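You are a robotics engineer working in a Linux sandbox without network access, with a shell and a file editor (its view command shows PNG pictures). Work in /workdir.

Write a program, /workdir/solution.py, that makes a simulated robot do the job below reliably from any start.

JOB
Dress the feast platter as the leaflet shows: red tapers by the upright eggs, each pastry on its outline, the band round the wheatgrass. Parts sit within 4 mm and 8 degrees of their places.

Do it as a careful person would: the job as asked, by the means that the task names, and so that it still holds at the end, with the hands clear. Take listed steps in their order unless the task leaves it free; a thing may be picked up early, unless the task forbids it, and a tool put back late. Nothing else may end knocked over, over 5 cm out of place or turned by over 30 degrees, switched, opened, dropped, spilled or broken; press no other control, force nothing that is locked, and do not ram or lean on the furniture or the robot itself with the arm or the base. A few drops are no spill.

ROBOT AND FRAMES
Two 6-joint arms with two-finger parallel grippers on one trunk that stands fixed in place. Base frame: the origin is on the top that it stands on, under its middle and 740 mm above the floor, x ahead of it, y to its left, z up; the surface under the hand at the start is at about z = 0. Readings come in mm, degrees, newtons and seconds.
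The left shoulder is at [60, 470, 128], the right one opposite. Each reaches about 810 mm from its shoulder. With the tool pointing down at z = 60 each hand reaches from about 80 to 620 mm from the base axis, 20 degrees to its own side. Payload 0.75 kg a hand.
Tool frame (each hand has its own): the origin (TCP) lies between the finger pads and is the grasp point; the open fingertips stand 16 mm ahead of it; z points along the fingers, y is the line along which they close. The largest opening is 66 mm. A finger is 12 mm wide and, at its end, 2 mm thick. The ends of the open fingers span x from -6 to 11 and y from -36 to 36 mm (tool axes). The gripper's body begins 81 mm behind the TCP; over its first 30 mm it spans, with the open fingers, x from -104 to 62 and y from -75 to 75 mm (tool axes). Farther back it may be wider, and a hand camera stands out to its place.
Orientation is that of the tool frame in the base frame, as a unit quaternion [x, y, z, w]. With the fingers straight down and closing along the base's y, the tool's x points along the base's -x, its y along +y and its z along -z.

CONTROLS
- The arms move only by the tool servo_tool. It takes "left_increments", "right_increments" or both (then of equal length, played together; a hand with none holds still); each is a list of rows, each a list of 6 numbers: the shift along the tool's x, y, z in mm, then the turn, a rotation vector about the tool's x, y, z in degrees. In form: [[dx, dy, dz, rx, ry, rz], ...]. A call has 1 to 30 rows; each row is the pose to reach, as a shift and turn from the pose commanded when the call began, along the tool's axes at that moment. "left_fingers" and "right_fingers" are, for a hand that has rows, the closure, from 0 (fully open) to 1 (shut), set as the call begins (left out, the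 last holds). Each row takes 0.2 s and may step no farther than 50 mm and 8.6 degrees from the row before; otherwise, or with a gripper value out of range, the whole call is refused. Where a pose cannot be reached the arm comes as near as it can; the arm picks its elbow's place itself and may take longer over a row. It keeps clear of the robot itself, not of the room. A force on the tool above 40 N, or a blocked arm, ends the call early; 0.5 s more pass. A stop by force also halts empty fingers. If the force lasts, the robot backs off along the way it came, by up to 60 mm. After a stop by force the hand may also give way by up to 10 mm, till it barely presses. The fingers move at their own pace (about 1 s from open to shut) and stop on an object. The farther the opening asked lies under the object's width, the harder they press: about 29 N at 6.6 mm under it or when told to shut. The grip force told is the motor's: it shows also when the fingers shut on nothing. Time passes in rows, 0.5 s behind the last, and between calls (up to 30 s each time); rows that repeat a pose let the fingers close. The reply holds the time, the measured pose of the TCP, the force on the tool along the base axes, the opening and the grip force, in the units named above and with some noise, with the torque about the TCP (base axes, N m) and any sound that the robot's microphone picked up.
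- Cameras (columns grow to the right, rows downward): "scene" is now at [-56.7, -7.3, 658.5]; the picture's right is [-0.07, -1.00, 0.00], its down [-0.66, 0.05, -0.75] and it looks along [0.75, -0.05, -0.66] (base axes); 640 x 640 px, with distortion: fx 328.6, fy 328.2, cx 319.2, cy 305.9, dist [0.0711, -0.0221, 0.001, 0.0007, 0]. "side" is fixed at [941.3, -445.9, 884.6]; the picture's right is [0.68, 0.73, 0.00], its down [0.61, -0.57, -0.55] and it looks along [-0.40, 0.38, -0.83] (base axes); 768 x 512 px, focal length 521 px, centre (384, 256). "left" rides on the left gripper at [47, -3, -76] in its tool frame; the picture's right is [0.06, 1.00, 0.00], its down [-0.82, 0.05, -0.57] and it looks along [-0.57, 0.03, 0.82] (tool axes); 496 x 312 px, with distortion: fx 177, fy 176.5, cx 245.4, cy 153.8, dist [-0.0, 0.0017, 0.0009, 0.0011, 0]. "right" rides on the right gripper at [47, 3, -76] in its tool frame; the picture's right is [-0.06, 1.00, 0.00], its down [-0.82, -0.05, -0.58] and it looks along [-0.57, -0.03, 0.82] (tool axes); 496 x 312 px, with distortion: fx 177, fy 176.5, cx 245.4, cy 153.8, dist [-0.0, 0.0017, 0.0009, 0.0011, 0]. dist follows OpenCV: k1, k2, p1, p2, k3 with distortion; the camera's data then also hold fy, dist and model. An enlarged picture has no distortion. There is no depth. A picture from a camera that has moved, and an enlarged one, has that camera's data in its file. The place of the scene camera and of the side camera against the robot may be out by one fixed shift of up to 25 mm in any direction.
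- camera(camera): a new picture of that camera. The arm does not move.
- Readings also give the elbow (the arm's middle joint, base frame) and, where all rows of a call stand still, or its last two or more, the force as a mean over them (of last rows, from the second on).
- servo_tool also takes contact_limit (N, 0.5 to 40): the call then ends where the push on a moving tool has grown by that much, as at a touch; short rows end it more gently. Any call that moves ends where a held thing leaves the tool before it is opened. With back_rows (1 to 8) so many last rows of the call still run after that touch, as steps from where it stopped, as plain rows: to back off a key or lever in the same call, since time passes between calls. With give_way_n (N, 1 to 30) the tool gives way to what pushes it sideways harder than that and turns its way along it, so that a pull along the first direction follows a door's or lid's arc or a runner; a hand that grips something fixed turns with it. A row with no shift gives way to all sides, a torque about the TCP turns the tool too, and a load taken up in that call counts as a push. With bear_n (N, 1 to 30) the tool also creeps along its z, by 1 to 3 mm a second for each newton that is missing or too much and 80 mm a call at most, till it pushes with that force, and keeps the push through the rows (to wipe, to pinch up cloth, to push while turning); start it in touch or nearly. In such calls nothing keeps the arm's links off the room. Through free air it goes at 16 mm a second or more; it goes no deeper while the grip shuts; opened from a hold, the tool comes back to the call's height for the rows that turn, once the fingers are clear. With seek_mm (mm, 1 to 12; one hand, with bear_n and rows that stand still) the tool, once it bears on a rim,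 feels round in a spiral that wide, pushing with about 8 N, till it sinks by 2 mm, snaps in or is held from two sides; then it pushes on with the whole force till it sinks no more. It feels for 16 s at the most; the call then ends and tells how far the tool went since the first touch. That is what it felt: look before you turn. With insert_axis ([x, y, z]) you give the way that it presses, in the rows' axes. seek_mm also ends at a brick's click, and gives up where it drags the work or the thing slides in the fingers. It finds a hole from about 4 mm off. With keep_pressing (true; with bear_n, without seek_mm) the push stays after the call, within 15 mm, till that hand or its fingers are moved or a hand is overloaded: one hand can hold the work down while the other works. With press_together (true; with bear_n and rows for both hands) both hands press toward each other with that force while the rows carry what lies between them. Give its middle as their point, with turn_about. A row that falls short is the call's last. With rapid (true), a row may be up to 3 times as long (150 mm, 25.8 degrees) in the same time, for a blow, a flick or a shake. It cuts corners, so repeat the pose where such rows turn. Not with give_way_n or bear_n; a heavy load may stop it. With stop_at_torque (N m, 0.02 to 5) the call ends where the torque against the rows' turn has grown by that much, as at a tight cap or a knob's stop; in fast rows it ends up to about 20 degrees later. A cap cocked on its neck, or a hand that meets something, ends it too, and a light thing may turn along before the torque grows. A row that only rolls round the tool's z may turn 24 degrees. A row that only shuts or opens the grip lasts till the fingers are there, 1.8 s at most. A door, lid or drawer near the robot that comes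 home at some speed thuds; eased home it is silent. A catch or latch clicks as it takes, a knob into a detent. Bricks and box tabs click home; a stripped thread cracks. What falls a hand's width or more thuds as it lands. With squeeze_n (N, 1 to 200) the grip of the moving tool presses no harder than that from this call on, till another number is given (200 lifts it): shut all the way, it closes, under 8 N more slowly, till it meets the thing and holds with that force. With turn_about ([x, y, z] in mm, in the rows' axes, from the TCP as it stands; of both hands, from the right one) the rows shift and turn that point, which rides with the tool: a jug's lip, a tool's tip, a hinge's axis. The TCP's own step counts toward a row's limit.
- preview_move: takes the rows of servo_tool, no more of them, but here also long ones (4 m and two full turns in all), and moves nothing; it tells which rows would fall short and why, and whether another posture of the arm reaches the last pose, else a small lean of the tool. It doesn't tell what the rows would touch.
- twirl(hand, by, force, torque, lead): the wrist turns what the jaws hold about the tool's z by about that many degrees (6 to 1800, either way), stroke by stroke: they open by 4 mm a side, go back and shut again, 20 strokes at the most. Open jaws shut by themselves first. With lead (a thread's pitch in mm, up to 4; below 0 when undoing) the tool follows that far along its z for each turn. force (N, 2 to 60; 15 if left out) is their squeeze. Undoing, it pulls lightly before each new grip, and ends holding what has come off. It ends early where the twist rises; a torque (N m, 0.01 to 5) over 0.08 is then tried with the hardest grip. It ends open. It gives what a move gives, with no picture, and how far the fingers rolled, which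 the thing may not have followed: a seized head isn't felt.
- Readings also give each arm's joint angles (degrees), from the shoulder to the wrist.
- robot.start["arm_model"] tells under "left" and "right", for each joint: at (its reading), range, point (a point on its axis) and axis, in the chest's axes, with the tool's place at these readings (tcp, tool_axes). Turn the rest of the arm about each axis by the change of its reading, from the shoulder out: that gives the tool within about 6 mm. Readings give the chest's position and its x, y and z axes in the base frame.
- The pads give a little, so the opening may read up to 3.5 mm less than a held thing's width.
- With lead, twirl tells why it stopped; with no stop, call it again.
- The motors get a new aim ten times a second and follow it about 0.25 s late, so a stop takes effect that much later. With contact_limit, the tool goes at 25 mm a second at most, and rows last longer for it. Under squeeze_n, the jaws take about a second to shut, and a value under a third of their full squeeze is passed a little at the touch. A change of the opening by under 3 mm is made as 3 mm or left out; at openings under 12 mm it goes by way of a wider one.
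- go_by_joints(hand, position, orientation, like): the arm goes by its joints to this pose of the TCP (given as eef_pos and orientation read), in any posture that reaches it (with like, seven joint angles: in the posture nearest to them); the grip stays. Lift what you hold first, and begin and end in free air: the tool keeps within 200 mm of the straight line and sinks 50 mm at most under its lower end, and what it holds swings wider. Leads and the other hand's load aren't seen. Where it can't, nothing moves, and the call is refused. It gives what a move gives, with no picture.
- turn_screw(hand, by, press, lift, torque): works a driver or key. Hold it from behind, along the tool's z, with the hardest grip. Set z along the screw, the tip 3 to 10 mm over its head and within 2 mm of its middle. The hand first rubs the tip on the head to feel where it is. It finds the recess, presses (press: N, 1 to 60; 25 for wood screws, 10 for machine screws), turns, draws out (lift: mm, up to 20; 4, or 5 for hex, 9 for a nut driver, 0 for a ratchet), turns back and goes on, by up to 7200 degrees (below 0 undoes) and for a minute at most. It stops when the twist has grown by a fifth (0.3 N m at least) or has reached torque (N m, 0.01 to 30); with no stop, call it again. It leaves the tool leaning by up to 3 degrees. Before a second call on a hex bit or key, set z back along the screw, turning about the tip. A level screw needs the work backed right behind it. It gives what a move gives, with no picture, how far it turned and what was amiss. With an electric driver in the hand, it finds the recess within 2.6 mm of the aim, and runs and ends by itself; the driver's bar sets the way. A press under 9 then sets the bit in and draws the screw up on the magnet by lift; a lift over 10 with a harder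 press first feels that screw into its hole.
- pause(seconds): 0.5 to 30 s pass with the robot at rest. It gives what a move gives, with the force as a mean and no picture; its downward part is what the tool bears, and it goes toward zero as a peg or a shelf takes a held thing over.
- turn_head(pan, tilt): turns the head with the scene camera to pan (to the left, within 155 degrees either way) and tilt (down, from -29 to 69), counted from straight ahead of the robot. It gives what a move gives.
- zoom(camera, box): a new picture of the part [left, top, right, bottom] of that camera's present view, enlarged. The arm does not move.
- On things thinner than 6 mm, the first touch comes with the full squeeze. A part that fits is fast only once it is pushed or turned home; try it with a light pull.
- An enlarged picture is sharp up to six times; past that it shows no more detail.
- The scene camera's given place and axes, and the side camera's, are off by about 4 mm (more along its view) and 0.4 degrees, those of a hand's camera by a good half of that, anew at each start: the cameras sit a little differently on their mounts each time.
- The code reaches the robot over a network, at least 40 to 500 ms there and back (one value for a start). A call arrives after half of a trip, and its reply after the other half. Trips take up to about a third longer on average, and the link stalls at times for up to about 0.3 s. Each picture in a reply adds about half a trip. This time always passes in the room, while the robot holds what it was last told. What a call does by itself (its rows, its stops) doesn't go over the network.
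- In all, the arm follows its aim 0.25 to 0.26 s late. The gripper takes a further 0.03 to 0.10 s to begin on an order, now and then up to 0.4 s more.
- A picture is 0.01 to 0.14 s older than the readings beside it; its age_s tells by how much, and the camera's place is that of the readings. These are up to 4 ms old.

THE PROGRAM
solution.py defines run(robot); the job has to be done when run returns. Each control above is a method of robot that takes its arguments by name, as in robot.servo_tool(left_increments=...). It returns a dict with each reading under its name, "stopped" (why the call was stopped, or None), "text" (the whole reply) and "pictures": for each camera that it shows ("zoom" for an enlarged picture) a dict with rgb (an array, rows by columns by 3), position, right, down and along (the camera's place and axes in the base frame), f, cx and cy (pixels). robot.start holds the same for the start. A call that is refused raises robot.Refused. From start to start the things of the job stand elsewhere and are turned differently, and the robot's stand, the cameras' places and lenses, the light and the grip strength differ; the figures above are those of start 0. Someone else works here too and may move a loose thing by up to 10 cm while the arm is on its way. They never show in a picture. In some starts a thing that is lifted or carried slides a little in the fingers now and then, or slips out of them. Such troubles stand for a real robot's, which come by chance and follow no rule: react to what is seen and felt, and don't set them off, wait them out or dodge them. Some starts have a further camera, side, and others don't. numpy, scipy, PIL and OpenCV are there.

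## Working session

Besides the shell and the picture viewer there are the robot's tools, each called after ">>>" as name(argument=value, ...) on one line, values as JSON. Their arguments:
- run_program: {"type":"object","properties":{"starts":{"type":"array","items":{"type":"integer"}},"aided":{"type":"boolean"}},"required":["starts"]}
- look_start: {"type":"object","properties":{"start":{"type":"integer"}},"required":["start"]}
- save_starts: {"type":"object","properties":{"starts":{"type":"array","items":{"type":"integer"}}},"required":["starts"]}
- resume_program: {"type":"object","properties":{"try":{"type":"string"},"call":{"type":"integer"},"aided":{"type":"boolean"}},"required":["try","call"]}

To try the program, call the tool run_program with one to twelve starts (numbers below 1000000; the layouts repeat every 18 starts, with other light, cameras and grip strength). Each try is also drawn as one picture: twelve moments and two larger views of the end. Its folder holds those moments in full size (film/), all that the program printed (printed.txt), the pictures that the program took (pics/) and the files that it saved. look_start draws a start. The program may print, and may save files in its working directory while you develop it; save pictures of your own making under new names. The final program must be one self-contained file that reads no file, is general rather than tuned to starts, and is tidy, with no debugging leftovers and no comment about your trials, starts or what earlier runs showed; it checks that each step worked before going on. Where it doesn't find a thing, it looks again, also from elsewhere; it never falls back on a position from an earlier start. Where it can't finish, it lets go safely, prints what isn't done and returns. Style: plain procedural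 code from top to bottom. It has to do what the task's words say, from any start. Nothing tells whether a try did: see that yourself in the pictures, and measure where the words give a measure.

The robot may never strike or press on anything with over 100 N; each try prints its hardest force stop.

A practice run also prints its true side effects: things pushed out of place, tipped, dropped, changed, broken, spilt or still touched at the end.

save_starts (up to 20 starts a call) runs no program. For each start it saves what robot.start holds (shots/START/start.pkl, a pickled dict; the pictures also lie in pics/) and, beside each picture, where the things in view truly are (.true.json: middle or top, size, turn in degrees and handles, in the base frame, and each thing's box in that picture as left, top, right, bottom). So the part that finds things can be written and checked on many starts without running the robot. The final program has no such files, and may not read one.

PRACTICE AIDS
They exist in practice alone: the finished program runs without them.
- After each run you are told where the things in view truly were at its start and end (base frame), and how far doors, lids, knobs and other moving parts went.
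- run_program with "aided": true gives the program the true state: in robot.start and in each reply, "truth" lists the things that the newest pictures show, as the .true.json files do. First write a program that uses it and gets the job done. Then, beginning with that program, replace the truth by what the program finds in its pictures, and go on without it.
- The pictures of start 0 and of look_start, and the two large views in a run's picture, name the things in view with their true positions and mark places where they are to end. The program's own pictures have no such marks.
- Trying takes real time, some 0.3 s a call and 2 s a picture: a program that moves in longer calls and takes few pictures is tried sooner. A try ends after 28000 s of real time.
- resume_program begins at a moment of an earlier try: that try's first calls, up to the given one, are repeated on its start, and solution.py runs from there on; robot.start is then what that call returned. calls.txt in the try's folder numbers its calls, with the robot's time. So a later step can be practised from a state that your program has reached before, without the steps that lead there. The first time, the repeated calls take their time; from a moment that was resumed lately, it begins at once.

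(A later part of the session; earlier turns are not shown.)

>>> run_program(starts=[1,2,4,5,6,8,9,10,12,13,15,16], aided=true)

```text
start 1: the program ran to its end; ended at 1512 s after 820 calls; force stops 0; side effects: none; picture: runs/019_start1/film.png
truly, at the start (base frame, mm): copper feast platter middle [520.0, -40.0, 13.0], turned 90.0 degrees; wheatgrass pot middle [507.0, -395.0, 59.0], turned -149.0 degrees; red band middle [515.0, -305.0, 19.0], turned 90.0 degrees; red taper middle [385.0, -435.0, 55.0], turned 90.0 degrees; red taper middle [385.0, -285.0, 55.0], turned 90.0 degrees; red taper middle [438.0, -360.0, 55.0], turned 90.0 degrees; yellow taper middle [385.0, -360.0, 55.0], turned 90.0 degrees; yellow taper middle [438.0, -435.0, 55.0], turned 90.0 degrees; yellow taper middle [438.0, -285.0, 55.0], turned 90.0 degrees; feast egg middle [634.0, -404.0, 37.0], turned -102.0 degrees; feast egg middle [692.0, -333.0, 27.0], turned -103.0 degrees; feast egg middle [669.0, -252.0, 27.0], turned 141.0 degrees; saffron pakhlava middle [386.0, 201.0, 24.0], turned 179.0 degrees; saffron pakhlava middle [387.0, 276.0, 24.0], turned 179.0 degrees; saffron pakhlava middle [388.0, 351.0, 24.0], turned 179.0 degrees; saffron pakhlava middle [483.0, 200.0, 24.0], turned 179.0 degrees
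truly, at the end (base frame, mm): copper feast platter middle [523.0, -42.0, 13.0], turned 92.0 degrees; wheatgrass pot middle [523.0, -43.0, 54.0], turned 166.0 degrees; red band middle [522.0, -43.0, 50.0], turned 50.0 degrees; red taper middle [556.0, -97.0, 50.0], turned 10.0 degrees; red taper middle [553.0, 14.0, 50.0], turned 90.0 degrees; red taper middle [458.0, -44.0, 50.0], turned 19.0 degrees; yellow taper middle [489.0, 12.0, 50.0], turned 43.0 degrees; yellow taper middle [587.0, -40.0, 50.0], turned 107.0 degrees; yellow taper middle [492.0, -99.0, 50.0], turned 71.0 degrees; feast egg middle [401.0, -46.0, 34.0], turned -77.0 degrees; feast egg middle [580.0, 65.0, 32.0], turned -178.0 degrees; feast egg middle [587.0, -146.0, 34.0], turned -128.0 degrees; saffron pakhlava middle [518.0, 81.0, 19.0], turned 92.0 degrees; saffron pakhlava middle [418.0, -106.0, 19.0], turned 32.0 degrees; saffron pakhlava middle [631.0, -99.0, 19.0], turned -29.0 degrees; saffron pakhlava middle [525.0, -165.0, 19.0], turned -87.0 degrees
The platter is dressed.

start 2: the program ran to its end; ended at 2115 s after 1071 calls; force stops 0; side effects: none; picture: runs/019_start2/film.png
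truly, at the start (base frame, mm): copper feast platter middle [520.0, -40.0, 13.0], turned 90.0 degrees; wheatgrass pot middle [693.0, -345.0, 49.0], turned -51.0 degrees; red band middle [522.0, -264.0, 19.0], turned -67.0 degrees; red taper middle [385.0, -435.0, 55.0], turned 90.0 degrees; red taper middle [385.0, -285.0, 55.0], turned 90.0 degrees; red taper middle [438.0, -360.0, 55.0], turned 90.0 degrees; yellow taper middle [385.0, -360.0, 55.0], turned 90.0 degrees; yellow taper middle [438.0, -435.0, 55.0], turned 90.0 degrees; yellow taper middle [438.0, -285.0, 55.0], turned 90.0 degrees; feast egg middle [600.0, -438.0, 39.0], turned 90.0 degrees; feast egg middle [600.0, -360.0, 39.0], turned 90.0 degrees; feast egg middle [709.0, -260.0, 19.0], turned 87.0 degrees; saffron pakhlava middle [400.0, 205.0, 24.0], turned 180.0 degrees; saffron pakhlava middle [400.0, 280.0, 24.0], turned 180.0 degrees; saffron pakhlava middle [400.0, 355.0, 24.0], turned 180.0 degrees; saffron pakhlava middle [523.0, 175.0, 24.0], turned -90.0 degrees
truly, at the end (base frame, mm): copper feast platter middle [527.0, -40.0, 13.0], turned 93.0 degrees; wheatgrass pot middle [527.0, -40.0, 54.0], turned 70.0 degrees; red band middle [526.0, -40.0, 50.0], turned -159.0 degrees; red taper middle [556.0, 16.0, 50.0], turned 83.0 degrees; red taper middle [562.0, -94.0, 50.0], turned -7.0 degrees; red taper middle [463.0, -43.0, 50.0], turned -49.0 degrees; yellow taper middle [492.0, 14.0, 50.0], turned -28.0 degrees; yellow taper middle [591.0, -38.0, 50.0], turned 72.0 degrees; yellow taper middle [497.0, -97.0, 50.0], turned 26.0 degrees; feast egg middle [592.0, -143.0, 34.0], turned -128.0 degrees; feast egg middle [405.0, -46.0, 34.0], turned 12.0 degrees; feast egg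 middle [583.0, 68.0, 34.0], turned 76.0 degrees; saffron pakhlava middle [635.0, -97.0, 19.0], turned -28.0 degrees; saffron pakhlava middle [532.0, -163.0, 19.0], turned 94.0 degrees; saffron pakhlava middle [521.0, 82.0, 19.0], turned 92.0 degrees; saffron pakhlava middle [424.0, -108.0, 19.0], turned 32.0 degrees
Trouble: the egg slipped out
Trouble: a move was stopped: stopped in row 7 (right hand): the held thing left the tool; the commanded pose is now the measured one
Trouble: a move was stopped: stopped in row 3 (right hand): the held thing left the tool; the commanded pose is now the measured one
Trouble: the egg slipped out
Trouble: the pakhlava is not as it seemed
Trouble: turning the platter was stopped: stopped in row 8 (right hand): the held thing left the tool; the commanded pose is now the measured one
The platter is dressed.

start 4: the program ran to its end; ended at 1601 s after 787 calls; force stops 0; side effects: none; picture: runs/019_start4/film.png
truly, at the start (base frame, mm): copper feast platter middle [520.0, -40.0, 13.0], turned 90.0 degrees; wheatgrass pot middle [523.0, -438.0, 59.0], turned -168.0 degrees; red band middle [523.0, -267.0, 19.0], turned -53.0 degrees; red taper middle [385.0, -435.0, 55.0], turned 90.0 degrees; red taper middle [385.0, -285.0, 55.0], turned 90.0 degrees; red taper middle [438.0, -360.0, 55.0], turned 90.0 degrees; yellow taper middle [385.0, -360.0, 55.0], turned 90.0 degrees; yellow taper middle [438.0, -435.0, 55.0], turned 90.0 degrees; yellow taper middle [438.0, -285.0, 55.0], turned 90.0 degrees; feast egg middle [683.0, -382.0, 27.0], turned -21.0 degrees; feast egg middle [556.0, -354.0, 37.0], turned -93.0 degrees; feast egg middle [674.0, -296.0, 27.0], turned 137.0 degrees; saffron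 pakhlava middle [386.0, 262.0, 24.0], turned 29.0 degrees; saffron pakhlava middle [694.0, 187.0, 14.0], turned -155.0 degrees; saffron pakhlava middle [400.0, 355.0, 24.0], turned 180.0 degrees; saffron pakhlava middle [497.0, 205.0, 24.0], turned 180.0 degrees
truly, at the end (base frame, mm): copper feast platter middle [523.0, -40.0, 13.0], turned 88.0 degrees; wheatgrass pot middle [523.0, -40.0, 54.0], turned -170.0 degrees; red band middle [523.0, -40.0, 50.0], turned -112.0 degrees; red taper middle [459.0, -38.0, 50.0], turned 10.0 degrees; red taper middle [553.0, -97.0, 50.0], turned -4.0 degrees; red taper middle [557.0, 14.0, 50.0], turned 132.0 degrees; yellow taper middle [493.0, 16.0, 50.0], turned 154.0 degrees; yellow taper middle [489.0, -95.0, 50.0], turned 35.0 degrees; yellow taper middle [587.0, -42.0, 50.0], turned 73.0 degrees; feast egg middle [401.0, -36.0, 32.0], turned 28.0 degrees; feast egg middle [581.0, -148.0, 32.0], turned 28.0 degrees; feast egg middle [587.0, 64.0, 34.0], turned -52.0 degrees; saffron pakhlava middle [627.0, -104.0, 19.0], turned -33.0 degrees; saffron pakhlava middle [631.0, 17.0, 19.0], turned 28.0 degrees; saffron pakhlava middle [420.0, 25.0, 19.0], turned 149.0 degrees; saffron pakhlava middle [517.0, -161.0, 19.0], turned 89.0 degrees
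The platter is dressed.

start 5: the program ran to its end; ended at 1687 s after 960 calls; force stops 0; side effects: none; picture: runs/019_start5/film.png
truly, at the start (base frame, mm): copper feast platter middle [501.0, -34.0, 13.0], turned 90.0 degrees; wheatgrass pot middle [500.0, -441.0, 59.0], turned 25.0 degrees; red band middle [530.0, -309.0, 19.0], turned -33.0 degrees; red taper middle [385.0, -435.0, 55.0], turned 90.0 degrees; red taper middle [385.0, -285.0, 55.0], turned 90.0 degrees; red taper middle [438.0, -360.0, 55.0], turned 90.0 degrees; yellow taper middle [385.0, -360.0, 55.0], turned 90.0 degrees; yellow taper middle [438.0, -435.0, 55.0], turned 90.0 degrees; yellow taper middle [438.0, -285.0, 55.0], turned 90.0 degrees; feast egg middle [600.0, -438.0, 39.0], turned 90.0 degrees; feast egg middle [712.0, -367.0, 19.0], turned 94.0 degrees; feast egg middle [642.0, -259.0, 37.0], turned 127.0 degrees; saffron pakhlava middle [400.0, 205.0, 24.0], turned 180.0 degrees; saffron pakhlava middle [400.0, 280.0, 24.0], turned 180.0 degrees; saffron pakhlava middle [491.0, 356.0, 24.0], turned -104.0 degrees; saffron pakhlava middle [494.0, 180.0, 24.0], turned -163.0 degrees
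truly, at the end (base frame, mm): copper feast platter middle [504.0, -33.0, 13.0], turned 89.0 degrees; wheatgrass pot middle [504.0, -33.0, 54.0], turned -22.0 degrees; red band middle [504.0, -34.0, 50.0], turned -113.0 degrees; red taper middle [440.0, -32.0, 50.0], turned -70.0 degrees; red taper middle [538.0, 21.0, 50.0], turned -141.0 degrees; red taper middle [535.0, -90.0, 50.0], turned 15.0 degrees; yellow taper middle [473.0, 23.0, 50.0], turned 75.0 degrees; yellow taper middle [568.0, -35.0, 50.0], turned 104.0 degrees; yellow taper middle [471.0, -88.0, 50.0], turned -113.0 degrees; feast egg middle [382.0, -31.0, 32.0], turned -1.0 degrees; feast egg middle [562.0, -140.0, 32.0], turned 179.0 degrees; feast egg middle [567.0, 71.0, 32.0], turned 89.0 degrees; saffron pakhlava middle [502.0, -156.0, 19.0], turned -91.0 degrees; saffron pakhlava middle [398.0, 31.0, 19.0], turned 149.0 degrees; saffron pakhlava middle [609.0, -97.0, 19.0], turned 149.0 degrees; saffron pakhlava middle [397.0, -93.0, 19.0], turned 29.0 degrees
Trouble: turning the platter was stopped: stopped in row 6 (left hand): the held thing left the tool; the commanded pose is now the measured one
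Trouble: turning the platter was stopped: stopped in row 6 (left hand): the held thing left the tool; the commanded pose is now the measured one
The platter is dressed.

start 6: the program ran to its end; ended at 2015 s after 986 calls; force stops 0; side effects: none; picture: runs/019_start6/film.png
truly, at the start (base frame, mm): copper feast platter middle [520.0, -40.0, 13.0], turned 90.0 degrees; wheatgrass pot middle [505.0, -374.0, 59.0], turned -168.0 degrees; red band middle [528.0, -272.0, 19.0], turned 20.0 degrees; red taper middle [385.0, -435.0, 55.0], turned 90.0 degrees; red taper middle [385.0, -285.0, 55.0], turned 90.0 degrees; red taper middle [438.0, -360.0, 55.0], turned 90.0 degrees; yellow taper middle [385.0, -360.0, 55.0], turned 90.0 degrees; yellow taper middle [438.0, -435.0, 55.0], turned 90.0 degrees; yellow taper middle [438.0, -285.0, 55.0], turned 90.0 degrees; feast egg middle [696.0, -427.0, 27.0], turned 162.0 degrees; feast egg middle [600.0, -360.0, 39.0], turned 90.0 degrees; feast egg middle [693.0, -326.0, 27.0], turned 56.0 degrees; saffron pakhlava middle [406.0, 174.0, 24.0], turned -29.0 degrees; saffron pakhlava middle [400.0, 280.0, 24.0], turned -180.0 degrees; saffron pakhlava middle [400.0, 355.0, 24.0], turned -180.0 degrees; saffron pakhlava middle [556.0, 178.0, 24.0], turned -150.0 degrees
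truly, at the end (base frame, mm): copper feast platter middle [522.0, -39.0, 13.0], turned 92.0 degrees; wheatgrass pot middle [522.0, -39.0, 54.0], turned 154.0 degrees; red band middle [523.0, -39.0, 50.0], turned -74.0 degrees; red taper middle [553.0, 18.0, 50.0], turned 92.0 degrees; red taper middle [458.0, -41.0, 50.0], turned -75.0 degrees; red taper middle [556.0, -93.0, 50.0], turned 9.0 degrees; yellow taper middle [488.0, 16.0, 50.0], turned 39.0 degrees; yellow taper middle [586.0, -37.0, 50.0], turned 91.0 degrees; yellow taper middle [492.0, -96.0, 50.0], turned 30.0 degrees; feast egg middle [580.0, 69.0, 34.0], turned 106.0 degrees; feast egg middle [401.0, -43.0, 32.0], turned 92.0 degrees; feast egg middle [587.0, -142.0, 32.0], turned 152.0 degrees; saffron pakhlava middle [413.0, 19.0, 19.0], turned -27.0 degrees; saffron pakhlava middle [517.0, 84.0, 19.0], turned 93.0 degrees; saffron pakhlava middle [631.0, -96.0, 19.0], turned -29.0 degrees; saffron pakhlava middle [419.0, -105.0, 19.0], turned 32.0 degrees
Trouble: the pakhlava is not as it seemed
Trouble: turning the platter was stopped: stopped in row 6 (left hand): the held thing left the tool; the commanded pose is now the measured one
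Trouble: turning the platter was stopped: stopped in row 6 (right hand): the held thing left the tool; the commanded pose is now the measured one
Trouble: turning the platter was stopped: stopped in row 8 (right hand): the held thing left the tool; the commanded pose is now the measured one
Trouble: turning the platter was stopped: stopped in row 6 (right hand): the held thing left the tool; the commanded pose is now the measured one
The platter is dressed.

start 8: the program ran to its end; ended at 1542 s after 830 calls; force stops 0; side effects: none; picture: runs/019_start8/film.png
truly, at the start (base frame, mm): copper feast platter middle [520.0, -40.0, 13.0], turned 90.0 degrees; wheatgrass pot middle [494.0, -447.0, 59.0], turned 72.0 degrees; red band middle [529.0, -293.0, 19.0], turned 126.0 degrees; red taper middle [385.0, -435.0, 55.0], turned 90.0 degrees; red taper middle [385.0, -285.0, 55.0], turned 90.0 degrees; red taper middle [438.0, -360.0, 55.0], turned 90.0 degrees; yellow taper middle [385.0, -360.0, 55.0], turned 90.0 degrees; yellow taper middle [438.0, -435.0, 55.0], turned 90.0 degrees; yellow taper middle [438.0, -285.0, 55.0], turned 90.0 degrees; feast egg middle [564.0, -413.0, 37.0], turned 82.0 degrees; feast egg middle [664.0, -386.0, 27.0], turned -27.0 degrees; feast egg middle [668.0, -253.0, 27.0], turned -116.0 degrees; saffron pakhlava middle [385.0, 194.0, 24.0], turned 116.0 degrees; saffron pakhlava middle [401.0, 285.0, 24.0], turned -25.0 degrees; saffron pakhlava middle [389.0, 365.0, 24.0], turned 180.0 degrees; saffron pakhlava middle [473.0, 198.0, 24.0], turned 75.0 degrees
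truly, at the end (base frame, mm): copper feast platter middle [522.0, -41.0, 13.0], turned 91.0 degrees; wheatgrass pot middle [522.0, -41.0, 54.0], turned 66.0 degrees; red band middle [521.0, -39.0, 50.0], turned 54.0 degrees; red taper middle [555.0, -96.0, 50.0], turned 9.0 degrees; red taper middle [553.0, 15.0, 50.0], turned 87.0 degrees; red taper middle [458.0, -42.0, 50.0], turned -56.0 degrees; yellow taper middle [491.0, -97.0, 50.0], turned -113.0 degrees; yellow taper middle [488.0, 14.0, 50.0], turned 134.0 degrees; yellow taper middle [586.0, -40.0, 50.0], turned 58.0 degrees; feast egg middle [585.0, -145.0, 34.0], turned 114.0 degrees; feast egg middle [581.0, 66.0, 34.0], turned -112.0 degrees; feast egg middle [400.0, -43.0, 34.0], turned -126.0 degrees; saffron pakhlava middle [524.0, -162.0, 19.0], turned -88.0 degrees; saffron pakhlava middle [415.0, 18.0, 19.0], turned -28.0 degrees; saffron pakhlava middle [630.0, -99.0, 19.0], turned 151.0 degrees; saffron pakhlava middle [417.0, -105.0, 19.0], turned -149.0 degrees
Trouble: the red taper is not as it seemed
Trouble: the yellow taper is not as it seemed
Trouble: the right hand did not get to its place
The platter is dressed.

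start 9: the program ran to its end; ended at 1663 s after 958 calls; force stops 0; side effects: none; picture: runs/019_start9/film.png
truly, at the start (base frame, mm): copper feast platter middle [508.0, -43.0, 13.0], turned 90.0 degrees; wheatgrass pot middle [507.0, -386.0, 59.0], turned 4.0 degrees; red band middle [545.0, -270.0, 19.0], turned -74.0 degrees; red taper middle [385.0, -435.0, 55.0], turned 90.0 degrees; red taper middle [385.0, -285.0, 55.0], turned 90.0 degrees; red taper middle [438.0, -360.0, 55.0], turned 90.0 degrees; yellow taper middle [385.0, -360.0, 55.0], turned 90.0 degrees; yellow taper middle [438.0, -435.0, 55.0], turned 90.0 degrees; yellow taper middle [438.0, -285.0, 55.0], turned 90.0 degrees; feast egg middle [600.0, -438.0, 39.0], turned 90.0 degrees; feast egg middle [680.0, -391.0, 27.0], turned -179.0 degrees; feast egg middle [706.0, -313.0, 19.0], turned -130.0 degrees; saffron pakhlava middle [414.0, 217.0, 24.0], turned 169.0 degrees; saffron pakhlava middle [400.0, 280.0, 24.0], turned 180.0 degrees; saffron pakhlava middle [653.0, 178.0, 21.0], turned 84.0 degrees; saffron pakhlava middle [497.0, 205.0, 24.0], turned 180.0 degrees
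truly, at the end (base frame, mm): copper feast platter middle [510.0, -44.0, 13.0], turned 91.0 degrees; wheatgrass pot middle [510.0, -44.0, 54.0], turned -48.0 degrees; red band middle [509.0, -43.0, 50.0], turned -142.0 degrees; red taper middle [541.0, 12.0, 50.0], turned -107.0 degrees; red taper middle [543.0, -99.0, 50.0], turned -23.0 degrees; red taper middle [446.0, -46.0, 50.0], turned 132.0 degrees; yellow taper middle [574.0, -43.0, 50.0], turned 112.0 degrees; yellow taper middle [477.0, 10.0, 50.0], turned -31.0 degrees; yellow taper middle [479.0, -101.0, 50.0], turned 75.0 degrees; feast egg middle [388.0, -47.0, 32.0], turned 91.0 degrees; feast egg middle [568.0, 63.0, 34.0], turned 107.0 degrees; feast egg middle [573.0, -148.0, 34.0], turned 159.0 degrees; saffron pakhlava middle [404.0, -109.0, 19.0], turned 31.0 degrees; saffron pakhlava middle [617.0, -104.0, 19.0], turned 151.0 degrees; saffron pakhlava middle [403.0, 13.0, 19.0], turned -27.0 degrees; saffron pakhlava middle [507.0, 79.0, 19.0], turned -88.0 degrees
Trouble: the right hand did not get to its place
Trouble: no way was found to move the pakhlava
Trouble: no way was found to move the pakhlava
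Trouble: the shekerbura is not in the hand
The platter is dressed.

start 10: the program ran to its end; ended at 2073 s after 1003 calls; force stops 0; side effects: none; picture: runs/019_start10/film.png
truly, at the start (base frame, mm): copper feast platter middle [499.0, -35.0, 13.0], turned 90.0 degrees; wheatgrass pot middle [498.0, -441.0, 59.0], turned 138.0 degrees; red band middle [515.0, -305.0, 19.0], turned 90.0 degrees; red taper middle [385.0, -435.0, 55.0], turned 90.0 degrees; red taper middle [385.0, -285.0, 55.0], turned 90.0 degrees; red taper middle [438.0, -360.0, 55.0], turned 90.0 degrees; yellow taper middle [385.0, -360.0, 55.0], turned 90.0 degrees; yellow taper middle [438.0, -435.0, 55.0], turned 90.0 degrees; yellow taper middle [438.0, -285.0, 55.0], turned 90.0 degrees; feast egg middle [688.0, -388.0, 27.0], turned 177.0 degrees; feast egg middle [600.0, -360.0, 39.0], turned 90.0 degrees; feast egg middle [600.0, -282.0, 39.0], turned 90.0 degrees; saffron pakhlava middle [417.0, 202.0, 24.0], turned 33.0 degrees; saffron pakhlava middle [428.0, 273.0, 24.0], turned -177.0 degrees; saffron pakhlava middle [424.0, 348.0, 24.0], turned -177.0 degrees; saffron pakhlava middle [528.0, 203.0, 24.0], turned -177.0 degrees
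truly, at the end (base frame, mm): copper feast platter middle [505.0, -34.0, 13.0], turned 87.0 degrees; wheatgrass pot middle [505.0, -34.0, 54.0], turned 99.0 degrees; red band middle [505.0, -34.0, 50.0], turned -55.0 degrees; red taper middle [541.0, 20.0, 50.0], turned -123.0 degrees; red taper middle [534.0, -91.0, 50.0], turned 8.0 degrees; red taper middle [441.0, -30.0, 50.0], turned -69.0 degrees; yellow taper middle [469.0, -87.0, 50.0], turned 82.0 degrees; yellow taper middle [476.0, 23.0, 50.0], turned 126.0 degrees; yellow taper middle [569.0, -38.0, 50.0], turned 102.0 degrees; feast egg middle [560.0, -143.0, 32.0], turned -3.0 degrees; feast egg middle [383.0, -26.0, 32.0], turned -63.0 degrees; feast egg middle [572.0, 68.0, 32.0], turned -63.0 degrees; saffron pakhlava middle [614.0, 22.0, 19.0], turned -153.0 degrees; saffron pakhlava middle [403.0, 35.0, 19.0], turned 147.0 degrees; saffron pakhlava middle [395.0, -89.0, 19.0], turned 27.0 degrees; saffron pakhlava middle [607.0, -102.0, 19.0], turned 146.0 degrees
Trouble: turning the platter was stopped: stopped in row 6 (left hand): the held thing left the tool; the commanded pose is now the measured one
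Trouble: turning the platter was stopped: stopped in row 6 (right hand): the held thing left the tool; the commanded pose is now the measured one
Trouble: turning the platter was stopped: stopped in row 7 (right hand): the held thing left the tool; the commanded pose is now the measured one
Trouble: the shekerbura is not as it seemed
Trouble: no way was found to move the shekerbura
Trouble: no way was found to move the shekerbura
Trouble: no way was found to move the shekerbura
Trouble: the shekerbura is not as it seemed
Trouble: a move was stopped: stopped in row 4 (left hand): the held thing left the tool; the commanded pose is now the measured one
Trouble: a move was stopped: stopped in row 4 (left hand): the held thing left the tool; the commanded pose is now the measured one
Trouble: a move was stopped: stopped in row 5 (left hand): the held thing left the tool; the commanded pose is now the measured one
Not done: one shekerbura is not in its place.

start 12: the program ran to its end; ended at 1952 s after 1051 calls; force stops 0; side effects: none; picture: runs/019_start12/film.png
truly, at the start (base frame, mm): copper feast platter middle [539.0, -42.0, 13.0], turned 89.0 degrees; wheatgrass pot middle [501.0, -433.0, 59.0], turned -149.0 degrees; red band middle [523.0, -271.0, 19.0], turned 23.0 degrees; red taper middle [385.0, -435.0, 55.0], turned 90.0 degrees; red taper middle [385.0, -285.0, 55.0], turned 90.0 degrees; red taper middle [438.0, -360.0, 55.0], turned 90.0 degrees; yellow taper middle [385.0, -360.0, 55.0], turned 90.0 degrees; yellow taper middle [438.0, -435.0, 55.0], turned 90.0 degrees; yellow taper middle [438.0, -285.0, 55.0], turned 90.0 degrees; feast egg middle [600.0, -438.0, 39.0], turned 90.0 degrees; feast egg middle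 [706.0, -403.0, 19.0], turned -88.0 degrees; feast egg middle [676.0, -328.0, 27.0], turned -145.0 degrees; saffron pakhlava middle [407.0, 189.0, 24.0], turned -94.0 degrees; saffron pakhlava middle [387.0, 287.0, 24.0], turned 178.0 degrees; saffron pakhlava middle [389.0, 362.0, 24.0], turned 178.0 degrees; saffron pakhlava middle [481.0, 209.0, 24.0], turned 178.0 degrees
truly, at the end (base frame, mm): copper feast platter middle [540.0, -42.0, 13.0], turned 88.0 degrees; wheatgrass pot middle [540.0, -42.0, 54.0], turned 156.0 degrees; red band middle [539.0, -42.0, 50.0], turned -47.0 degrees; red taper middle [575.0, 12.0, 50.0], turned -166.0 degrees; red taper middle [570.0, -99.0, 50.0], turned -21.0 degrees; red taper middle [476.0, -40.0, 50.0], turned 31.0 degrees; yellow taper middle [605.0, -45.0, 50.0], turned 58.0 degrees; yellow taper middle [510.0, 15.0, 50.0], turned 54.0 degrees; yellow taper middle [506.0, -96.0, 50.0], turned 10.0 degrees; feast egg middle [597.0, -150.0, 32.0], turned -122.0 degrees; feast egg middle [605.0, 61.0, 34.0], turned 72.0 degrees; feast egg middle [418.0, -37.0, 32.0], turned -122.0 degrees; saffron pakhlava middle [430.0, -99.0, 19.0], turned 28.0 degrees; saffron pakhlava middle [649.0, 14.0, 19.0], turned 28.0 degrees; saffron pakhlava middle [544.0, 80.0, 19.0], turned -93.0 degrees; saffron pakhlava middle [534.0, -165.0, 19.0], turned -93.0 degrees
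Trouble: turning the platter was stopped: stopped in row 5 (left hand): the held thing left the tool; the commanded pose is now the measured one
Trouble: turning the platter was stopped: stopped in row 7 (left hand): the held thing left the tool; the commanded pose is now the measured one
Trouble: turning the platter was stopped: stopped in row 6 (left hand): the held thing left the tool; the commanded pose is now the measured one
Trouble: turning the platter was stopped: stopped in row 6 (right hand): the held thing left the tool; the commanded pose is now the measured one
The platter is dressed.

start 13: the program ran to its end; ended at 1523 s after 824 calls; force stops 0; side effects: none; picture: runs/019_start13/film.png
truly, at the start (base frame, mm): copper feast platter middle [546.0, -31.0, 13.0], turned 89.0 degrees; wheatgrass pot middle [490.0, -446.0, 59.0], turned 9.0 degrees; red band middle [515.0, -305.0, 19.0], turned 90.0 degrees; red taper middle [385.0, -435.0, 55.0], turned 90.0 degrees; red taper middle [385.0, -285.0, 55.0], turned 90.0 degrees; red taper middle [438.0, -360.0, 55.0], turned 90.0 degrees; yellow taper middle [385.0, -360.0, 55.0], turned 90.0 degrees; yellow taper middle [438.0, -435.0, 55.0], turned 90.0 degrees; yellow taper middle [438.0, -285.0, 55.0], turned 90.0 degrees; feast egg middle [682.0, -421.0, 27.0], turned -99.0 degrees; feast egg middle [692.0, -345.0, 27.0], turned 4.0 degrees; feast egg middle [667.0, -260.0, 27.0], turned -49.0 degrees; saffron pakhlava middle [387.0, 201.0, 24.0], turned -179.0 degrees; saffron pakhlava middle [386.0, 276.0, 24.0], turned -179.0 degrees; saffron pakhlava middle [385.0, 351.0, 24.0], turned -179.0 degrees; saffron pakhlava middle [487.0, 237.0, 24.0], turned -96.0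 degrees
truly, at the end (base frame, mm): copper feast platter middle [551.0, -33.0, 13.0], turned 92.0 degrees; wheatgrass pot middle [551.0, -33.0, 54.0], turned -58.0 degrees; red band middle [550.0, -33.0, 50.0], turned 24.0 degrees; red taper middle [581.0, 23.0, 50.0], turned 165.0 degrees; red taper middle [585.0, -88.0, 50.0], turned -15.0 degrees; red taper middle [487.0, -35.0, 50.0], turned -58.0 degrees; yellow taper middle [521.0, -90.0, 50.0], turned 12.0 degrees; yellow taper middle [517.0, 22.0, 50.0], turned -16.0 degrees; yellow taper middle [615.0, -31.0, 50.0], turned 91.0 degrees; feast egg middle [615.0, -137.0, 34.0], turned -8.0 degrees; feast egg middle [609.0, 74.0, 32.0], turned -58.0 degrees; feast egg middle [429.0, -37.0, 34.0], turned -37.0 degrees; saffron pakhlava middle [446.0, -98.0, 19.0], turned -147.0 degrees; saffron pakhlava middle [555.0, -157.0, 19.0], turned 94.0 degrees; saffron pakhlava middle [546.0, 90.0, 19.0], turned 92.0 degrees; saffron pakhlava middle [660.0, -91.0, 19.0], turned 152.0 degrees
Trouble: a hand missed the platter's rim
Trouble: turning the platter was stopped: stopped in row 6 (right hand): the held thing left the tool; the commanded pose is now the measured one
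The platter is dressed.

start 15: the program ran to its end; ended at 1567 s after 870 calls; force stops 0; side effects: none; picture: runs/019_start15/film.png
truly, at the start (base frame, mm): copper feast platter middle [504.0, -37.0, 13.0], turned 91.0 degrees; wheatgrass pot middle [512.0, -385.0, 59.0], turned 118.0 degrees; red band middle [497.0, -266.0, 19.0], turned 115.0 degrees; red taper middle [385.0, -435.0, 55.0], turned 90.0 degrees; red taper middle [385.0, -285.0, 55.0], turned 90.0 degrees; red taper middle [438.0, -360.0, 55.0], turned 90.0 degrees; yellow taper middle [385.0, -360.0, 55.0], turned 90.0 degrees; yellow taper middle [438.0, -435.0, 55.0], turned 90.0 degrees; yellow taper middle [438.0, -285.0, 55.0], turned 90.0 degrees; feast egg middle [689.0, -391.0, 27.0], turned -164.0 degrees; feast egg middle [600.0, -360.0, 39.0], turned 90.0 degrees; feast egg middle [666.0, -299.0, 27.0], turned 68.0 degrees; saffron pakhlava middle [517.0, 192.0, 24.0], turned -167.0 degrees; saffron pakhlava middle [400.0, 280.0, 24.0], turned 180.0 degrees; saffron pakhlava middle [400.0, 355.0, 24.0], turned 180.0 degrees; saffron pakhlava middle [694.0, 188.0, 14.0], turned 78.0 degrees
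truly, at the end (base frame, mm): copper feast platter middle [509.0, -42.0, 13.0], turned 94.0 degrees; wheatgrass pot middle [509.0, -42.0, 54.0], turned 83.0 degrees; red band middle [509.0, -43.0, 50.0], turned 65.0 degrees; red taper middle [537.0, 16.0, 50.0], turned 100.0 degrees; red taper middle [545.0, -96.0, 50.0], turned -5.0 degrees; red taper middle [445.0, -47.0, 50.0], turned -102.0 degrees; yellow taper middle [481.0, -100.0, 50.0], turned 85.0 degrees; yellow taper middle [573.0, -38.0, 50.0], turned 27.0 degrees; yellow taper middle [473.0, 11.0, 50.0], turned -30.0 degrees; feast egg middle [577.0, -143.0, 32.0], turned -56.0 degrees; feast egg middle [387.0, -51.0, 34.0], turned 110.0 degrees; feast egg middle [562.0, 67.0, 32.0], turned 4.0 degrees; saffron pakhlava middle [620.0, -95.0, 19.0], turned 153.0 degrees; saffron pakhlava middle [407.0, -112.0, 19.0], turned 33.0 degrees; saffron pakhlava middle [517.0, -165.0, 19.0], turned -85.0 degrees; saffron pakhlava middle [398.0, 10.0, 19.0], turned 153.0 degrees
Trouble: a move was stopped: stopped in row 4 (left hand): the held thing left the tool; the commanded pose is now the measured one
Trouble: the shekerbura is not in the hand
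Trouble: a move was stopped: stopped in row 5 (left hand): the held thing left the tool; the commanded pose is now the measured one
Trouble: a move was stopped: stopped in row 4 (left hand): the held thing left the tool; the commanded pose is now the measured one
The platter is dressed.

start 16: the program ran to its end; ended at 1379 s after 828 calls; force stops 0; side effects: none; picture: runs/019_start16/film.png
truly, at the start (base frame, mm): copper feast platter middle [520.0, -40.0, 13.0], turned 90.0 degrees; wheatgrass pot middle [546.0, -441.0, 59.0], turned -76.0 degrees; red band middle [492.0, -338.0, 19.0], turned -171.0 degrees; red taper middle [385.0, -435.0, 55.0], turned 90.0 degrees; red taper middle [385.0, -285.0, 55.0], turned 90.0 degrees; red taper middle [438.0, -360.0, 55.0], turned 90.0 degrees; yellow taper middle [385.0, -360.0, 55.0], turned 90.0 degrees; yellow taper middle [438.0, -435.0, 55.0], turned 90.0 degrees; yellow taper middle [438.0, -285.0, 55.0], turned 90.0 degrees; feast egg middle [686.0, -393.0, 27.0], turned 169.0 degrees; feast egg middle [600.0, -360.0, 39.0], turned 90.0 degrees; feast egg middle [683.0, -311.0, 27.0], turned 101.0 degrees; saffron pakhlava middle [400.0, 205.0, 24.0], turned 180.0 degrees; saffron pakhlava middle [400.0, 280.0, 24.0], turned 180.0 degrees; saffron pakhlava middle [400.0, 355.0, 24.0], turned 180.0 degrees; saffron pakhlava middle [694.0, 282.0, 14.0], turned -92.0 degrees
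truly, at the end (base frame, mm): copper feast platter middle [521.0, -40.0, 13.0], turned 91.0 degrees; wheatgrass pot middle [521.0, -40.0, 54.0], turned -128.0 degrees; red band middle [521.0, -40.0, 50.0], turned 94.0 degrees; red taper middle [554.0, -95.0, 50.0], turned -6.0 degrees; red taper middle [457.0, -41.0, 50.0], turned -78.0 degrees; red taper middle [552.0, 16.0, 50.0], turned 87.0 degrees; yellow taper middle [585.0, -39.0, 50.0], turned 120.0 degrees; yellow taper middle [488.0, 15.0, 50.0], turned -15.0 degrees; yellow taper middle [490.0, -96.0, 50.0], turned 71.0 degrees; feast egg middle [584.0, -145.0, 32.0], turned -89.0 degrees; feast egg middle [399.0, -42.0, 34.0], turned 108.0 degrees; feast egg middle [580.0, 67.0, 34.0], turned 42.0 degrees; saffron pakhlava middle [518.0, 83.0, 19.0], turned 90.0 degrees; saffron pakhlava middle [413.0, 19.0, 19.0], turned 152.0 degrees; saffron pakhlava middle [629.0, -99.0, 19.0], turned -29.0 degrees; saffron pakhlava middle [523.0, -163.0, 19.0], turned -88.0 degrees
Trouble: a move was stopped: stopped in row 3 (left hand): the held thing left the tool; the commanded pose is now the measured one
The platter is dressed.
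```

```bash
cd /workdir; cat dev/evalrun.py; python3 dev/evalrun.py runs/019_start*; for s in 10 15 9 16; do echo == $s; awk '/ADVANCE \(.pakh/{f=1} f' runs/019_start$s/log.txt | grep -E "PINCH|admit|PRINT|plan .*None$|final 0|SLID|LOOK" | cut -c1-150; done
```

```text
# evalrun.py RUN... : true placement errors from the last truth seen (aided runs)
import sys,pickle,glob,numpy as np
def ev(d):
    recs=sorted(glob.glob(d+'/rec*_find_platter.pkl'))
    T=pickle.load(open(recs[-1],'rb'))['truth']
    if not T: return 'no truth'
    P=[t for t in T if 'platter' in t['name']][0]; c=np.array(P['centre'][:2]); out=[]
    for t in T:
        if t is P: continue
        n=t['name']; v=np.array(t['centre'][:2])-c; r=np.hypot(*v); a=np.degrees(np.arctan2(v[1],v[0]))-P['yaw']
        if r>165: out.append('%s OFF'%n); continue
        R,ph,per={'wheatgrass pot':(0,0,360),'red band':(0,0,360),'red taper':(65,30,60),'yellow taper':(65,30,60),'feast egg':(122,30,60),'saffron pakhlava':(122,0,60)}.get(n,(122,30,60))
        da=(a-ph+per/2)%per-per/2; e=np.hypot(r-R,R*np.radians(da))
        s='%s %.1f/t%d'%(n.split()[-1][:3],e,t['tilt'])
        if 'pakh' in n: s+='/y%.0f'%((t['yaw']-(a+P['yaw']-da)+90)%180-90)
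        out.append(s)
    return ' '.join(out)
for d in sys.argv[1:]: print(d[-8:],ev(d))
9_start1 pot 1.0/t0 ban 1.4/t0 tap 1.5/t0 tap 1.5/t0 tap 0.3/t0 tap 1.2/t0 tap 1.0/t0 tap 0.6/t0 egg 0.3/t2 egg 0.8/t0 egg 0.8/t1 pak 1.3/t0/y0 pak 1.7/t0/y0 pak 0.4/t0/y-1 pak 2.5/t0/y1
_start10 pot 0.0/t0 ban 0.0/t0 tap 0.8/t0 tap 1.0/t0 tap 1.1/t0 tap 1.6/t0 tap 1.0/t0 tap 1.1/t0 egg 0.5/t0 egg 1.6/t0 egg 0.6/t0 pak 0.7/t0/y0 pak 2.6/t0/y0 pak 1.4/t0/y0 pak 1.6/t0/y-1
_start12 pot 0.0/t0 ban 1.0/t0 tap 1.3/t0 tap 0.6/t0 tap 1.0/t0 tap 0.7/t0 tap 0.6/t0 tap 1.2/t0 egg 0.4/t0 egg 0.6/t2 egg 0.7/t0 pak 2.3/t0/y0 pak 1.8/t0/y0 pak 0.3/t0/y-1 pak 2.0/t0/y-1
_start13 pot 0.0/t0 ban 1.0/t0 tap 1.5/t0 tap 0.5/t0 tap 1.0/t0 tap 0.6/t0 tap 0.5/t0 tap 1.0/t0 egg 0.8/t2 egg 1.0/t0 egg 0.3/t1 pak 1.6/t0/y1 pak 2.1/t0/y2 pak 1.3/t0/y0 pak 1.5/t0/y0
_start15 pot 0.0/t0 ban 1.0/t0 tap 0.7/t0 tap 0.4/t0 tap 1.0/t0 tap 0.7/t0 tap 1.0/t0 tap 1.0/t0 egg 0.3/t0 egg 0.6/t2 egg 0.8/t0 pak 1.4/t0/y-1 pak 2.0/t0/y-1 pak 1.4/t0/y1 pak 2.0/t0/y-1
_start16 pot 0.0/t0 ban 0.0/t0 tap 0.9/t0 tap 1.0/t0 tap 1.0/t0 tap 1.0/t0 tap 0.9/t0 tap 1.0/t0 egg 0.5/t0 egg 0.1/t1 egg 0.3/t1 pak 1.3/t0/y-1 pak 1.3/t0/y1 pak 1.3/t0/y0 pak 1.0/t0/y1
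9_start2 pot 0.0/t0 ban 1.0/t0 tap 2.0/t0 tap 0.7/t0 tap 1.0/t0 tap 0.7/t0 tap 1.7/t0 tap 1.0/t0 egg 1.6/t2 egg 0.4/t1 egg 0.9/t2 pak 1.8/t0/y-1 pak 1.8/t0/y1 pak 0.4/t0/y-1 pak 1.7/t0/y-1
9_start4 pot 0.0/t0 ban 0.0/t0 tap 1.0/t0 tap 0.6/t0 tap 1.2/t0 tap 1.5/t0 tap 0.5/t0 tap 1.0/t0 egg 0.3/t0 egg 0.8/t0 egg 0.8/t2 pak 0.8/t0/y-1 pak 0.4/t0/y0 pak 0.6/t0/y1 pak 2.0/t0/y1
9_start5 pot 0.0/t0 ban 1.0/t0 tap 1.0/t0 tap 1.8/t0 tap 0.5/t0 tap 1.0/t0 tap 1.3/t0 tap 0.9/t0 egg 0.1/t0 egg 1.2/t0 egg 0.6/t0 pak 1.0/t0/y0 pak 1.8/t0/y0 pak 1.2/t0/y0 pak 0.9/t0/y0
9_start6 pot 0.0/t0 ban 1.0/t0 tap 0.6/t0 tap 1.0/t0 tap 1.2/t0 tap 0.5/t0 tap 1.0/t0 tap 0.6/t0 egg 0.8/t0 egg 1.0/t0 egg 0.6/t0 pak 1.5/t0/y1 pak 1.3/t0/y1 pak 1.3/t0/y-1 pak 1.4/t0/y0
9_start8 pot 0.0/t0 ban 2.2/t0 tap 0.9/t0 tap 1.0/t0 tap 1.0/t0 tap 1.0/t0 tap 0.9/t0 tap 1.0/t0 egg 0.6/t1 egg 0.3/t2 egg 0.1/t0 pak 1.0/t0/y1 pak 0.3/t0/y1 pak 1.7/t0/y0 pak 1.2/t0/y0
9_start9 pot 0.0/t0 ban 1.4/t0 tap 1.0/t0 tap 0.9/t0 tap 1.3/t0 tap 1.0/t0 tap 1.8/t0 tap 0.5/t0 egg 0.9/t0 egg 1.2/t2 egg 0.6/t3 pak 2.6/t0/y0 pak 0.9/t0/y0 pak 2.2/t0/y2 pak 1.3/t0/y1
== 10
 624/236 1162s PRINT Trouble: turning the platter was stopped: stopped in row 6 (right hand): the held thing left the tool; the commanded pose is now 
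 645/241 1212s PRINT Trouble: turning the platter was stopped: stopped in row 7 (right hand): the held thing left the tool; the commanded pose is now 
 760/283 1443s PRINT Trouble: the shekerbura is not as it seemed
 767/286 1453s  admit shekerbura [546.9 226.7  10. ] yaw -14 tilt 0 a 0.72
 823/302 1573s  plan shekerbura [690.4 207.3  11.4] None
 826/303 1583s  plan shekerbura [698.  208.5   6.3] None
 829/303 1599s  PINCH shekerbura [698.  208.5   6.3] yaw 162 tilt 23 axis -139 lean 41 open 66
 845/306 1629s  admit shekerbura [694.1 226.   -0.1] yaw 164 tilt 2 a 0.80
 845/306 1629s  plan shekerbura [694.1 226.   -0.1] None
 848/307 1645s  plan shekerbura [695.6 225.9  -0.7] None
 848/307 1645s PRINT Trouble: no way was found to move the shekerbura
 855/309 1659s  plan shekerbura [695.6 225.9  -0.7] None
 855/309 1659s PRINT Trouble: no way was found to move the shekerbura
 859/311 1663s  plan shekerbura [695.6 225.9  -0.7] None
 861/312 1671s  plan shekerbura [693.7 225.9   0.8] None
 861/312 1671s PRINT Trouble: no way was found to move the shekerbura
 867/314 1682s PRINT Trouble: the shekerbura is not as it seemed
 874/319 1686s  admit shekerbura [690.5 218.6   0.1] yaw -16 tilt 2 a 0.53
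 874/319 1686s  plan shekerbura [690.5 218.6   0.1] None
 876/320 1711s  plan shekerbura [691.2 226.5   2.2] None
 877/320 1719s  PINCH shekerbura [691.2 226.5   2.2] yaw 168 tilt 6 axis 108 lean 43 open 66
 900/333 1744s  admit shekerbura [690.9 215.4  -0.1] yaw 156 tilt 1 a 0.59
 900/333 1744s  plan shekerbura [690.9 215.4  -0.1] None
 903/334 1824s  plan shekerbura [695.6 222.2  -0.7] None
 904/334 1827s  PINCH shekerbura [695.6 222.2  -0.7] yaw 156 tilt 2 axis -85 lean 42 open 66
 918/339 1852s  admit shekerbura [692.4 214.2  -0.1] yaw 150 tilt 2 a 0.69
 918/339 1852s  plan shekerbura [692.4 214.2  -0.1] None
 920/340 1877s  plan shekerbura [693.4 217.1   1.4] None
 921/340 1880s  PINCH shekerbura [693.4 217.1   1.4] yaw 150 tilt 0 axis 105 lean 31 open 66
 932/343 1899s  admit shekerbura [694.9 214.7  -0. ] yaw 139 tilt 1 a 0.83
 932/343 1899s  plan shekerbura [694.9 214.7  -0. ] ('lean 49 50 open 66 66 final 0', [[5.6, 4.8, 0.3, 2.3], [4.2, 4.2, 0.3, 0.3]])
 934/344 1913s  plan shekerbura [693.  213.8   1.3] ('lean 49 50 open 66 66 final 0', [[4.3, 4.8, 0.3, 2.3], [4.2, 4.2, 0.3, 0.3]])
 942/344 1928s PRINT Trouble: a move was stopped: stopped in row 4 (left hand): the held thing left the tool; the commanded pose is now the measured o
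 950/347 1940s  admit shekerbura [696.8 216.4  -0. ] yaw 126 tilt 1 a 0.83
 950/347 1940s  plan shekerbura [696.8 216.4  -0. ] ('lean 34 35 open 66 66 final 0', [[2.9, 1.9, 1.4, 1.8], [3.9, 3.9, 0.3, 0.3]])
 952/348 1953s  plan shekerbura [695.8 216.2   1.2] ('lean 34 35 open 66 66 final 0', [[2.4, 1.9, 1.4, 1.8], [3.9, 3.9, 0.3, 0.3]])
 957/348 1964s PRINT Trouble: a move was stopped: stopped in row 4 (left hand): the held thing left the tool; the commanded pose is now the measured o
 965/351 1976s  admit shekerbura [694.5 217.3  -0.1] yaw -61 tilt 1 a 0.60
 965/351 1976s  plan shekerbura [694.5 217.3  -0.1] ('lean 30 30 open 66 66 final 0', [[2.7, 2.0, 0.7, 2.1], [3.9, 3.9, 0.3, 0.3]])
 968/352 1992s  plan shekerbura [699.4 218.4  -1.1] ('lean 35 35 open 66 66 final 0', [[3.8, 1.5, 0.7, 2.1], [3.9, 3.9, 0.3, 0.3]])
 976/352 2007s PRINT Trouble: a move was stopped: stopped in row 5 (left hand): the held thing left the tool; the commanded pose is now the measured o
 985/355 2022s  admit shekerbura [697.8 218.3  -0.1] yaw -63 tilt 1 a 0.63
1003/358 2072s PRINT Not done: one shekerbura is not in its place.
== 15
 572/230  991s  plan pakhlava [689.  181.5   0.2] ('lean 46 46 open 53.2 53.2 final 0', [[4.4, 2.2, 0.5, 1.9], [4.2, 4.2, 0.3, 0.3]])
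 574/231  999s  plan pakhlava [688.8 182.    0.2] ('lean 46 46 open 53.2 53.2 final 0', [[3.7, 2.2, 0.5, 1.9], [4.2, 4.2, 0.3, 0.3]])
 586/233 1015s   held SLID  l0.18/0.9 s0.04/0.4 l0.24/0.9 l0.42/1.0 s0.64/0.5 gap 34.6 moved [-4.4 -0.1  3.8] [ -2.5  -5.8 -10.2]  err [-0.8 -0.6 -3.7
 658/261 1123s  plan shekerbura [620.2 199.9  10. ] ('lean 19 18 open 55 55 final 0', [[2.7, 0.7, 1.0, 2.2], [1.2, 1.2, 0.0, 0.0]])
 660/262 1131s  plan shekerbura [620.9 200.5   9. ] ('lean 27 25 open 66 66 final 0', [[1.1, 0.6, 1.0, 2.2], [4.2, 4.2, 0.0, 0.0]])
 667/264 1143s   held SLID  l0.28/0.9 s0.23/0.5 l0.57/1.0 l0.66/1.0 s0.83/0.6 gap 37.6 moved [ 4.2  0.3 -0.4] [ 2.6  1.2 -8.3] 
 667/264 1143s  plan shekerbura [622.2 197.3  48.3] ('lean 26 25 open None 55 final 0', [[0.0, 2.0, 1.0, 2.5], [0.0, 0.0, 0.0, 0.0]])
 731/287 1270s  plan shekerbura [662.5 330.3  -0.1] ('lean 36 36 open 66 66 final 0', [[3.8, 2.5, 0.2, 0.8], [5.1, 5.1, 0.3, 0.3]])
 733/288 1278s  plan shekerbura [662.3 331.5  -0.2] ('lean 41 41 open 66 66 final 0', [[5.4, 2.9, 0.2, 0.8], [5.1, 5.1, 0.3, 0.3]])
 739/288 1291s PRINT Trouble: a move was stopped: stopped in row 4 (left hand): the held thing left the tool; the commanded pose is now the measured o
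 746/290 1300s  admit shekerbura [659.1 330.   -0.1] yaw -172 tilt 1 a 0.83
 763/294 1340s PRINT Trouble: the shekerbura is not in the hand
 770/296 1351s  admit shekerbura [658.9 330.2  -0.1] yaw -172 tilt 1 a 0.83
 782/297 1379s PRINT Trouble: a move was stopped: stopped in row 5 (left hand): the held thing left the tool; the commanded pose is now the measured o
 789/299 1391s  admit shekerbura [658.7 328.2  -0.1] yaw -161 tilt 1 a 0.82
 799/300 1415s PRINT Trouble: a move was stopped: stopped in row 4 (left hand): the held thing left the tool; the commanded pose is now the measured o
 806/302 1424s  admit shekerbura [658.2 326.   -0.1] yaw -153 tilt 2 a 0.84
 815/305 1445s   held SLID  l0.41/1.0 s0.24/0.3 l0.80/1.0 l0.80/1.0 s0.46/0.3 gap 37.0 moved [-1.6 -1.3  1.7] [-1.1 -1.6 -4.1] 
 870/318 1566s PRINT The platter is dressed.
== 9
 590/226  995s  plan pakhlava [501.  247.7  10.1] ('lean 15 15 open 47.2 53.2 final 0', [[1.3, 0.2, 0.3, 0.8], [0.0, 0.0, 0.3, 0.3]])
 592/227 1003s  plan pakhlava [501.1 247.8  10.3] ('lean 15 15 open 47.2 53.2 final 0', [[0.8, 0.2, 0.3, 0.8], [0.0, 0.0, 0.3, 0.3]])
 599/229 1014s  plan pakhlava [501.9 249.   44.3] ('lean 15 16 open None 47.2 final 0', [[0.0, 0.2, 0.3, 1.0], [0.0, 0.0, 0.3, 0.3]])
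 692/264 1185s  plan pakhlava [646.1 192.5   6.4] ('lean 42 51 open 53.2 53.2 final 0', [[2.9, 2.4, 0.2, 0.6], [1.2, 1.2, 0.0, 0.0]])
 694/265 1192s  plan pakhlava [643.5 191.6   8.2] ('lean 48 55 open 64.2 53.2 final 0', [[3.3, 2.5, 0.2, 0.6], [0.3, 0.3, 0.0, 0.0]])
 701/267 1204s  plan pakhlava [646.9 191.5  47.1] None
 701/267 1204s PRINT Trouble: no way was found to move the pakhlava
 702/267 1206s  plan pakhlava [646.9 191.5  47.1] None
 702/267 1206s PRINT Trouble: no way was found to move the pakhlava
 710/270 1217s  admit pakhlava [649.  192.5   6.2] yaw 84 tilt 18 a 0.50
 710/270 1217s  plan pakhlava [649.  192.5   6.2] ('lean 43 50 open 64.2 53.2 final 0', [[2.9, 2.1, 0.2, 0.6], [0.3, 0.3, 0.0, 0.0]])
 712/271 1226s  plan pakhlava [648.1 192.1   6.7] ('lean 44 50 open 64.2 53.2 final 0', [[2.5, 2.1, 0.2, 0.6], [0.3, 0.3, 0.0, 0.0]])
 724/273 1242s  plan pakhlava [648.9 191.2  41.5] ('lean 43 50 open None 47.2 final 0', [[0.0, 2.8, 0.2, 1.0], [0.0, 0.0, 0.0, 0.0]])
 876/328 1496s  plan shekerbura [652.1 297.2   9.4] ('lean 34 45 open 66 66 final 0', [[2.4, 1.7, 1.4, 2.4], [2.8, 2.8, 0.0, 0.0]])
 878/329 1505s  plan shekerbura [656.9 297.3   6.7] ('lean 30 40 open 66 66 final 0', [[1.7, 1.4, 1.3, 2.4], [2.8, 2.8, 0.0, 0.0]])
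 885/331 1516s  plan shekerbura [657.7 296.7  49.6] ('lean 30 40 open None 66 final 0', [[0.0, 5.3, 1.3, 2.8], [0.0, 0.0, 0.0, 0.0]])
 889/332 1526s PRINT Trouble: the shekerbura is not in the hand
 896/334 1535s  admit shekerbura [475.9 308.3  10.2] yaw -99 tilt 0 a 0.78
 958/350 1663s PRINT The platter is dressed.
== 16
 468/190  803s  admit pakhlava [453.9 196.5  10.2] yaw 1 tilt 0 a 0.83
 505/206  858s   held SLID  l0.40/0.8 s0.42/0.4 l0.48/0.8 l0.48/0.8 s0.71/0.3 gap 34.2 moved [ 0.1  0.5 -0.5] [ 0.  -3.  -0.5]  err [ 0.8 -0.4 -2. ] t
 581/229 1006s PRINT Trouble: a move was stopped: stopped in row 3 (left hand): the held thing left the tool; the commanded pose is now the measured o
 619/242 1040s   held SLID  l0.23/0.9 s0.17/0.7 l0.33/0.9 l0.56/1.0 s0.74/0.8 gap 35.3 moved [ 0.2 -0.2  6. ] [ -2.8   1.2 -11.3]  err [-2.4 -0.8 -3.1
 759/289 1265s  plan shekerbura [563.6 175.2   9.9] ('lean 5 5 open 55 55 final 0', [[0.9, 0.1, 1.0, 2.2], [0.0, 0.0, 0.0, 0.0]])
 761/290 1272s  plan shekerbura [563.7 176.2  10.5] ('lean 4 5 open 55 55 final 0', [[0.4, 0.1, 1.0, 2.2], [0.0, 0.0, 0.0, 0.0]])
 771/292 1284s  plan shekerbura [564.6 177.5  42.8] ('lean 3 4 open None 55 final 0', [[0.0, 0.1, 1.0, 2.4], [0.0, 0.0, 0.0, 0.0]])
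 828/311 1379s PRINT The platter is dressed.
```

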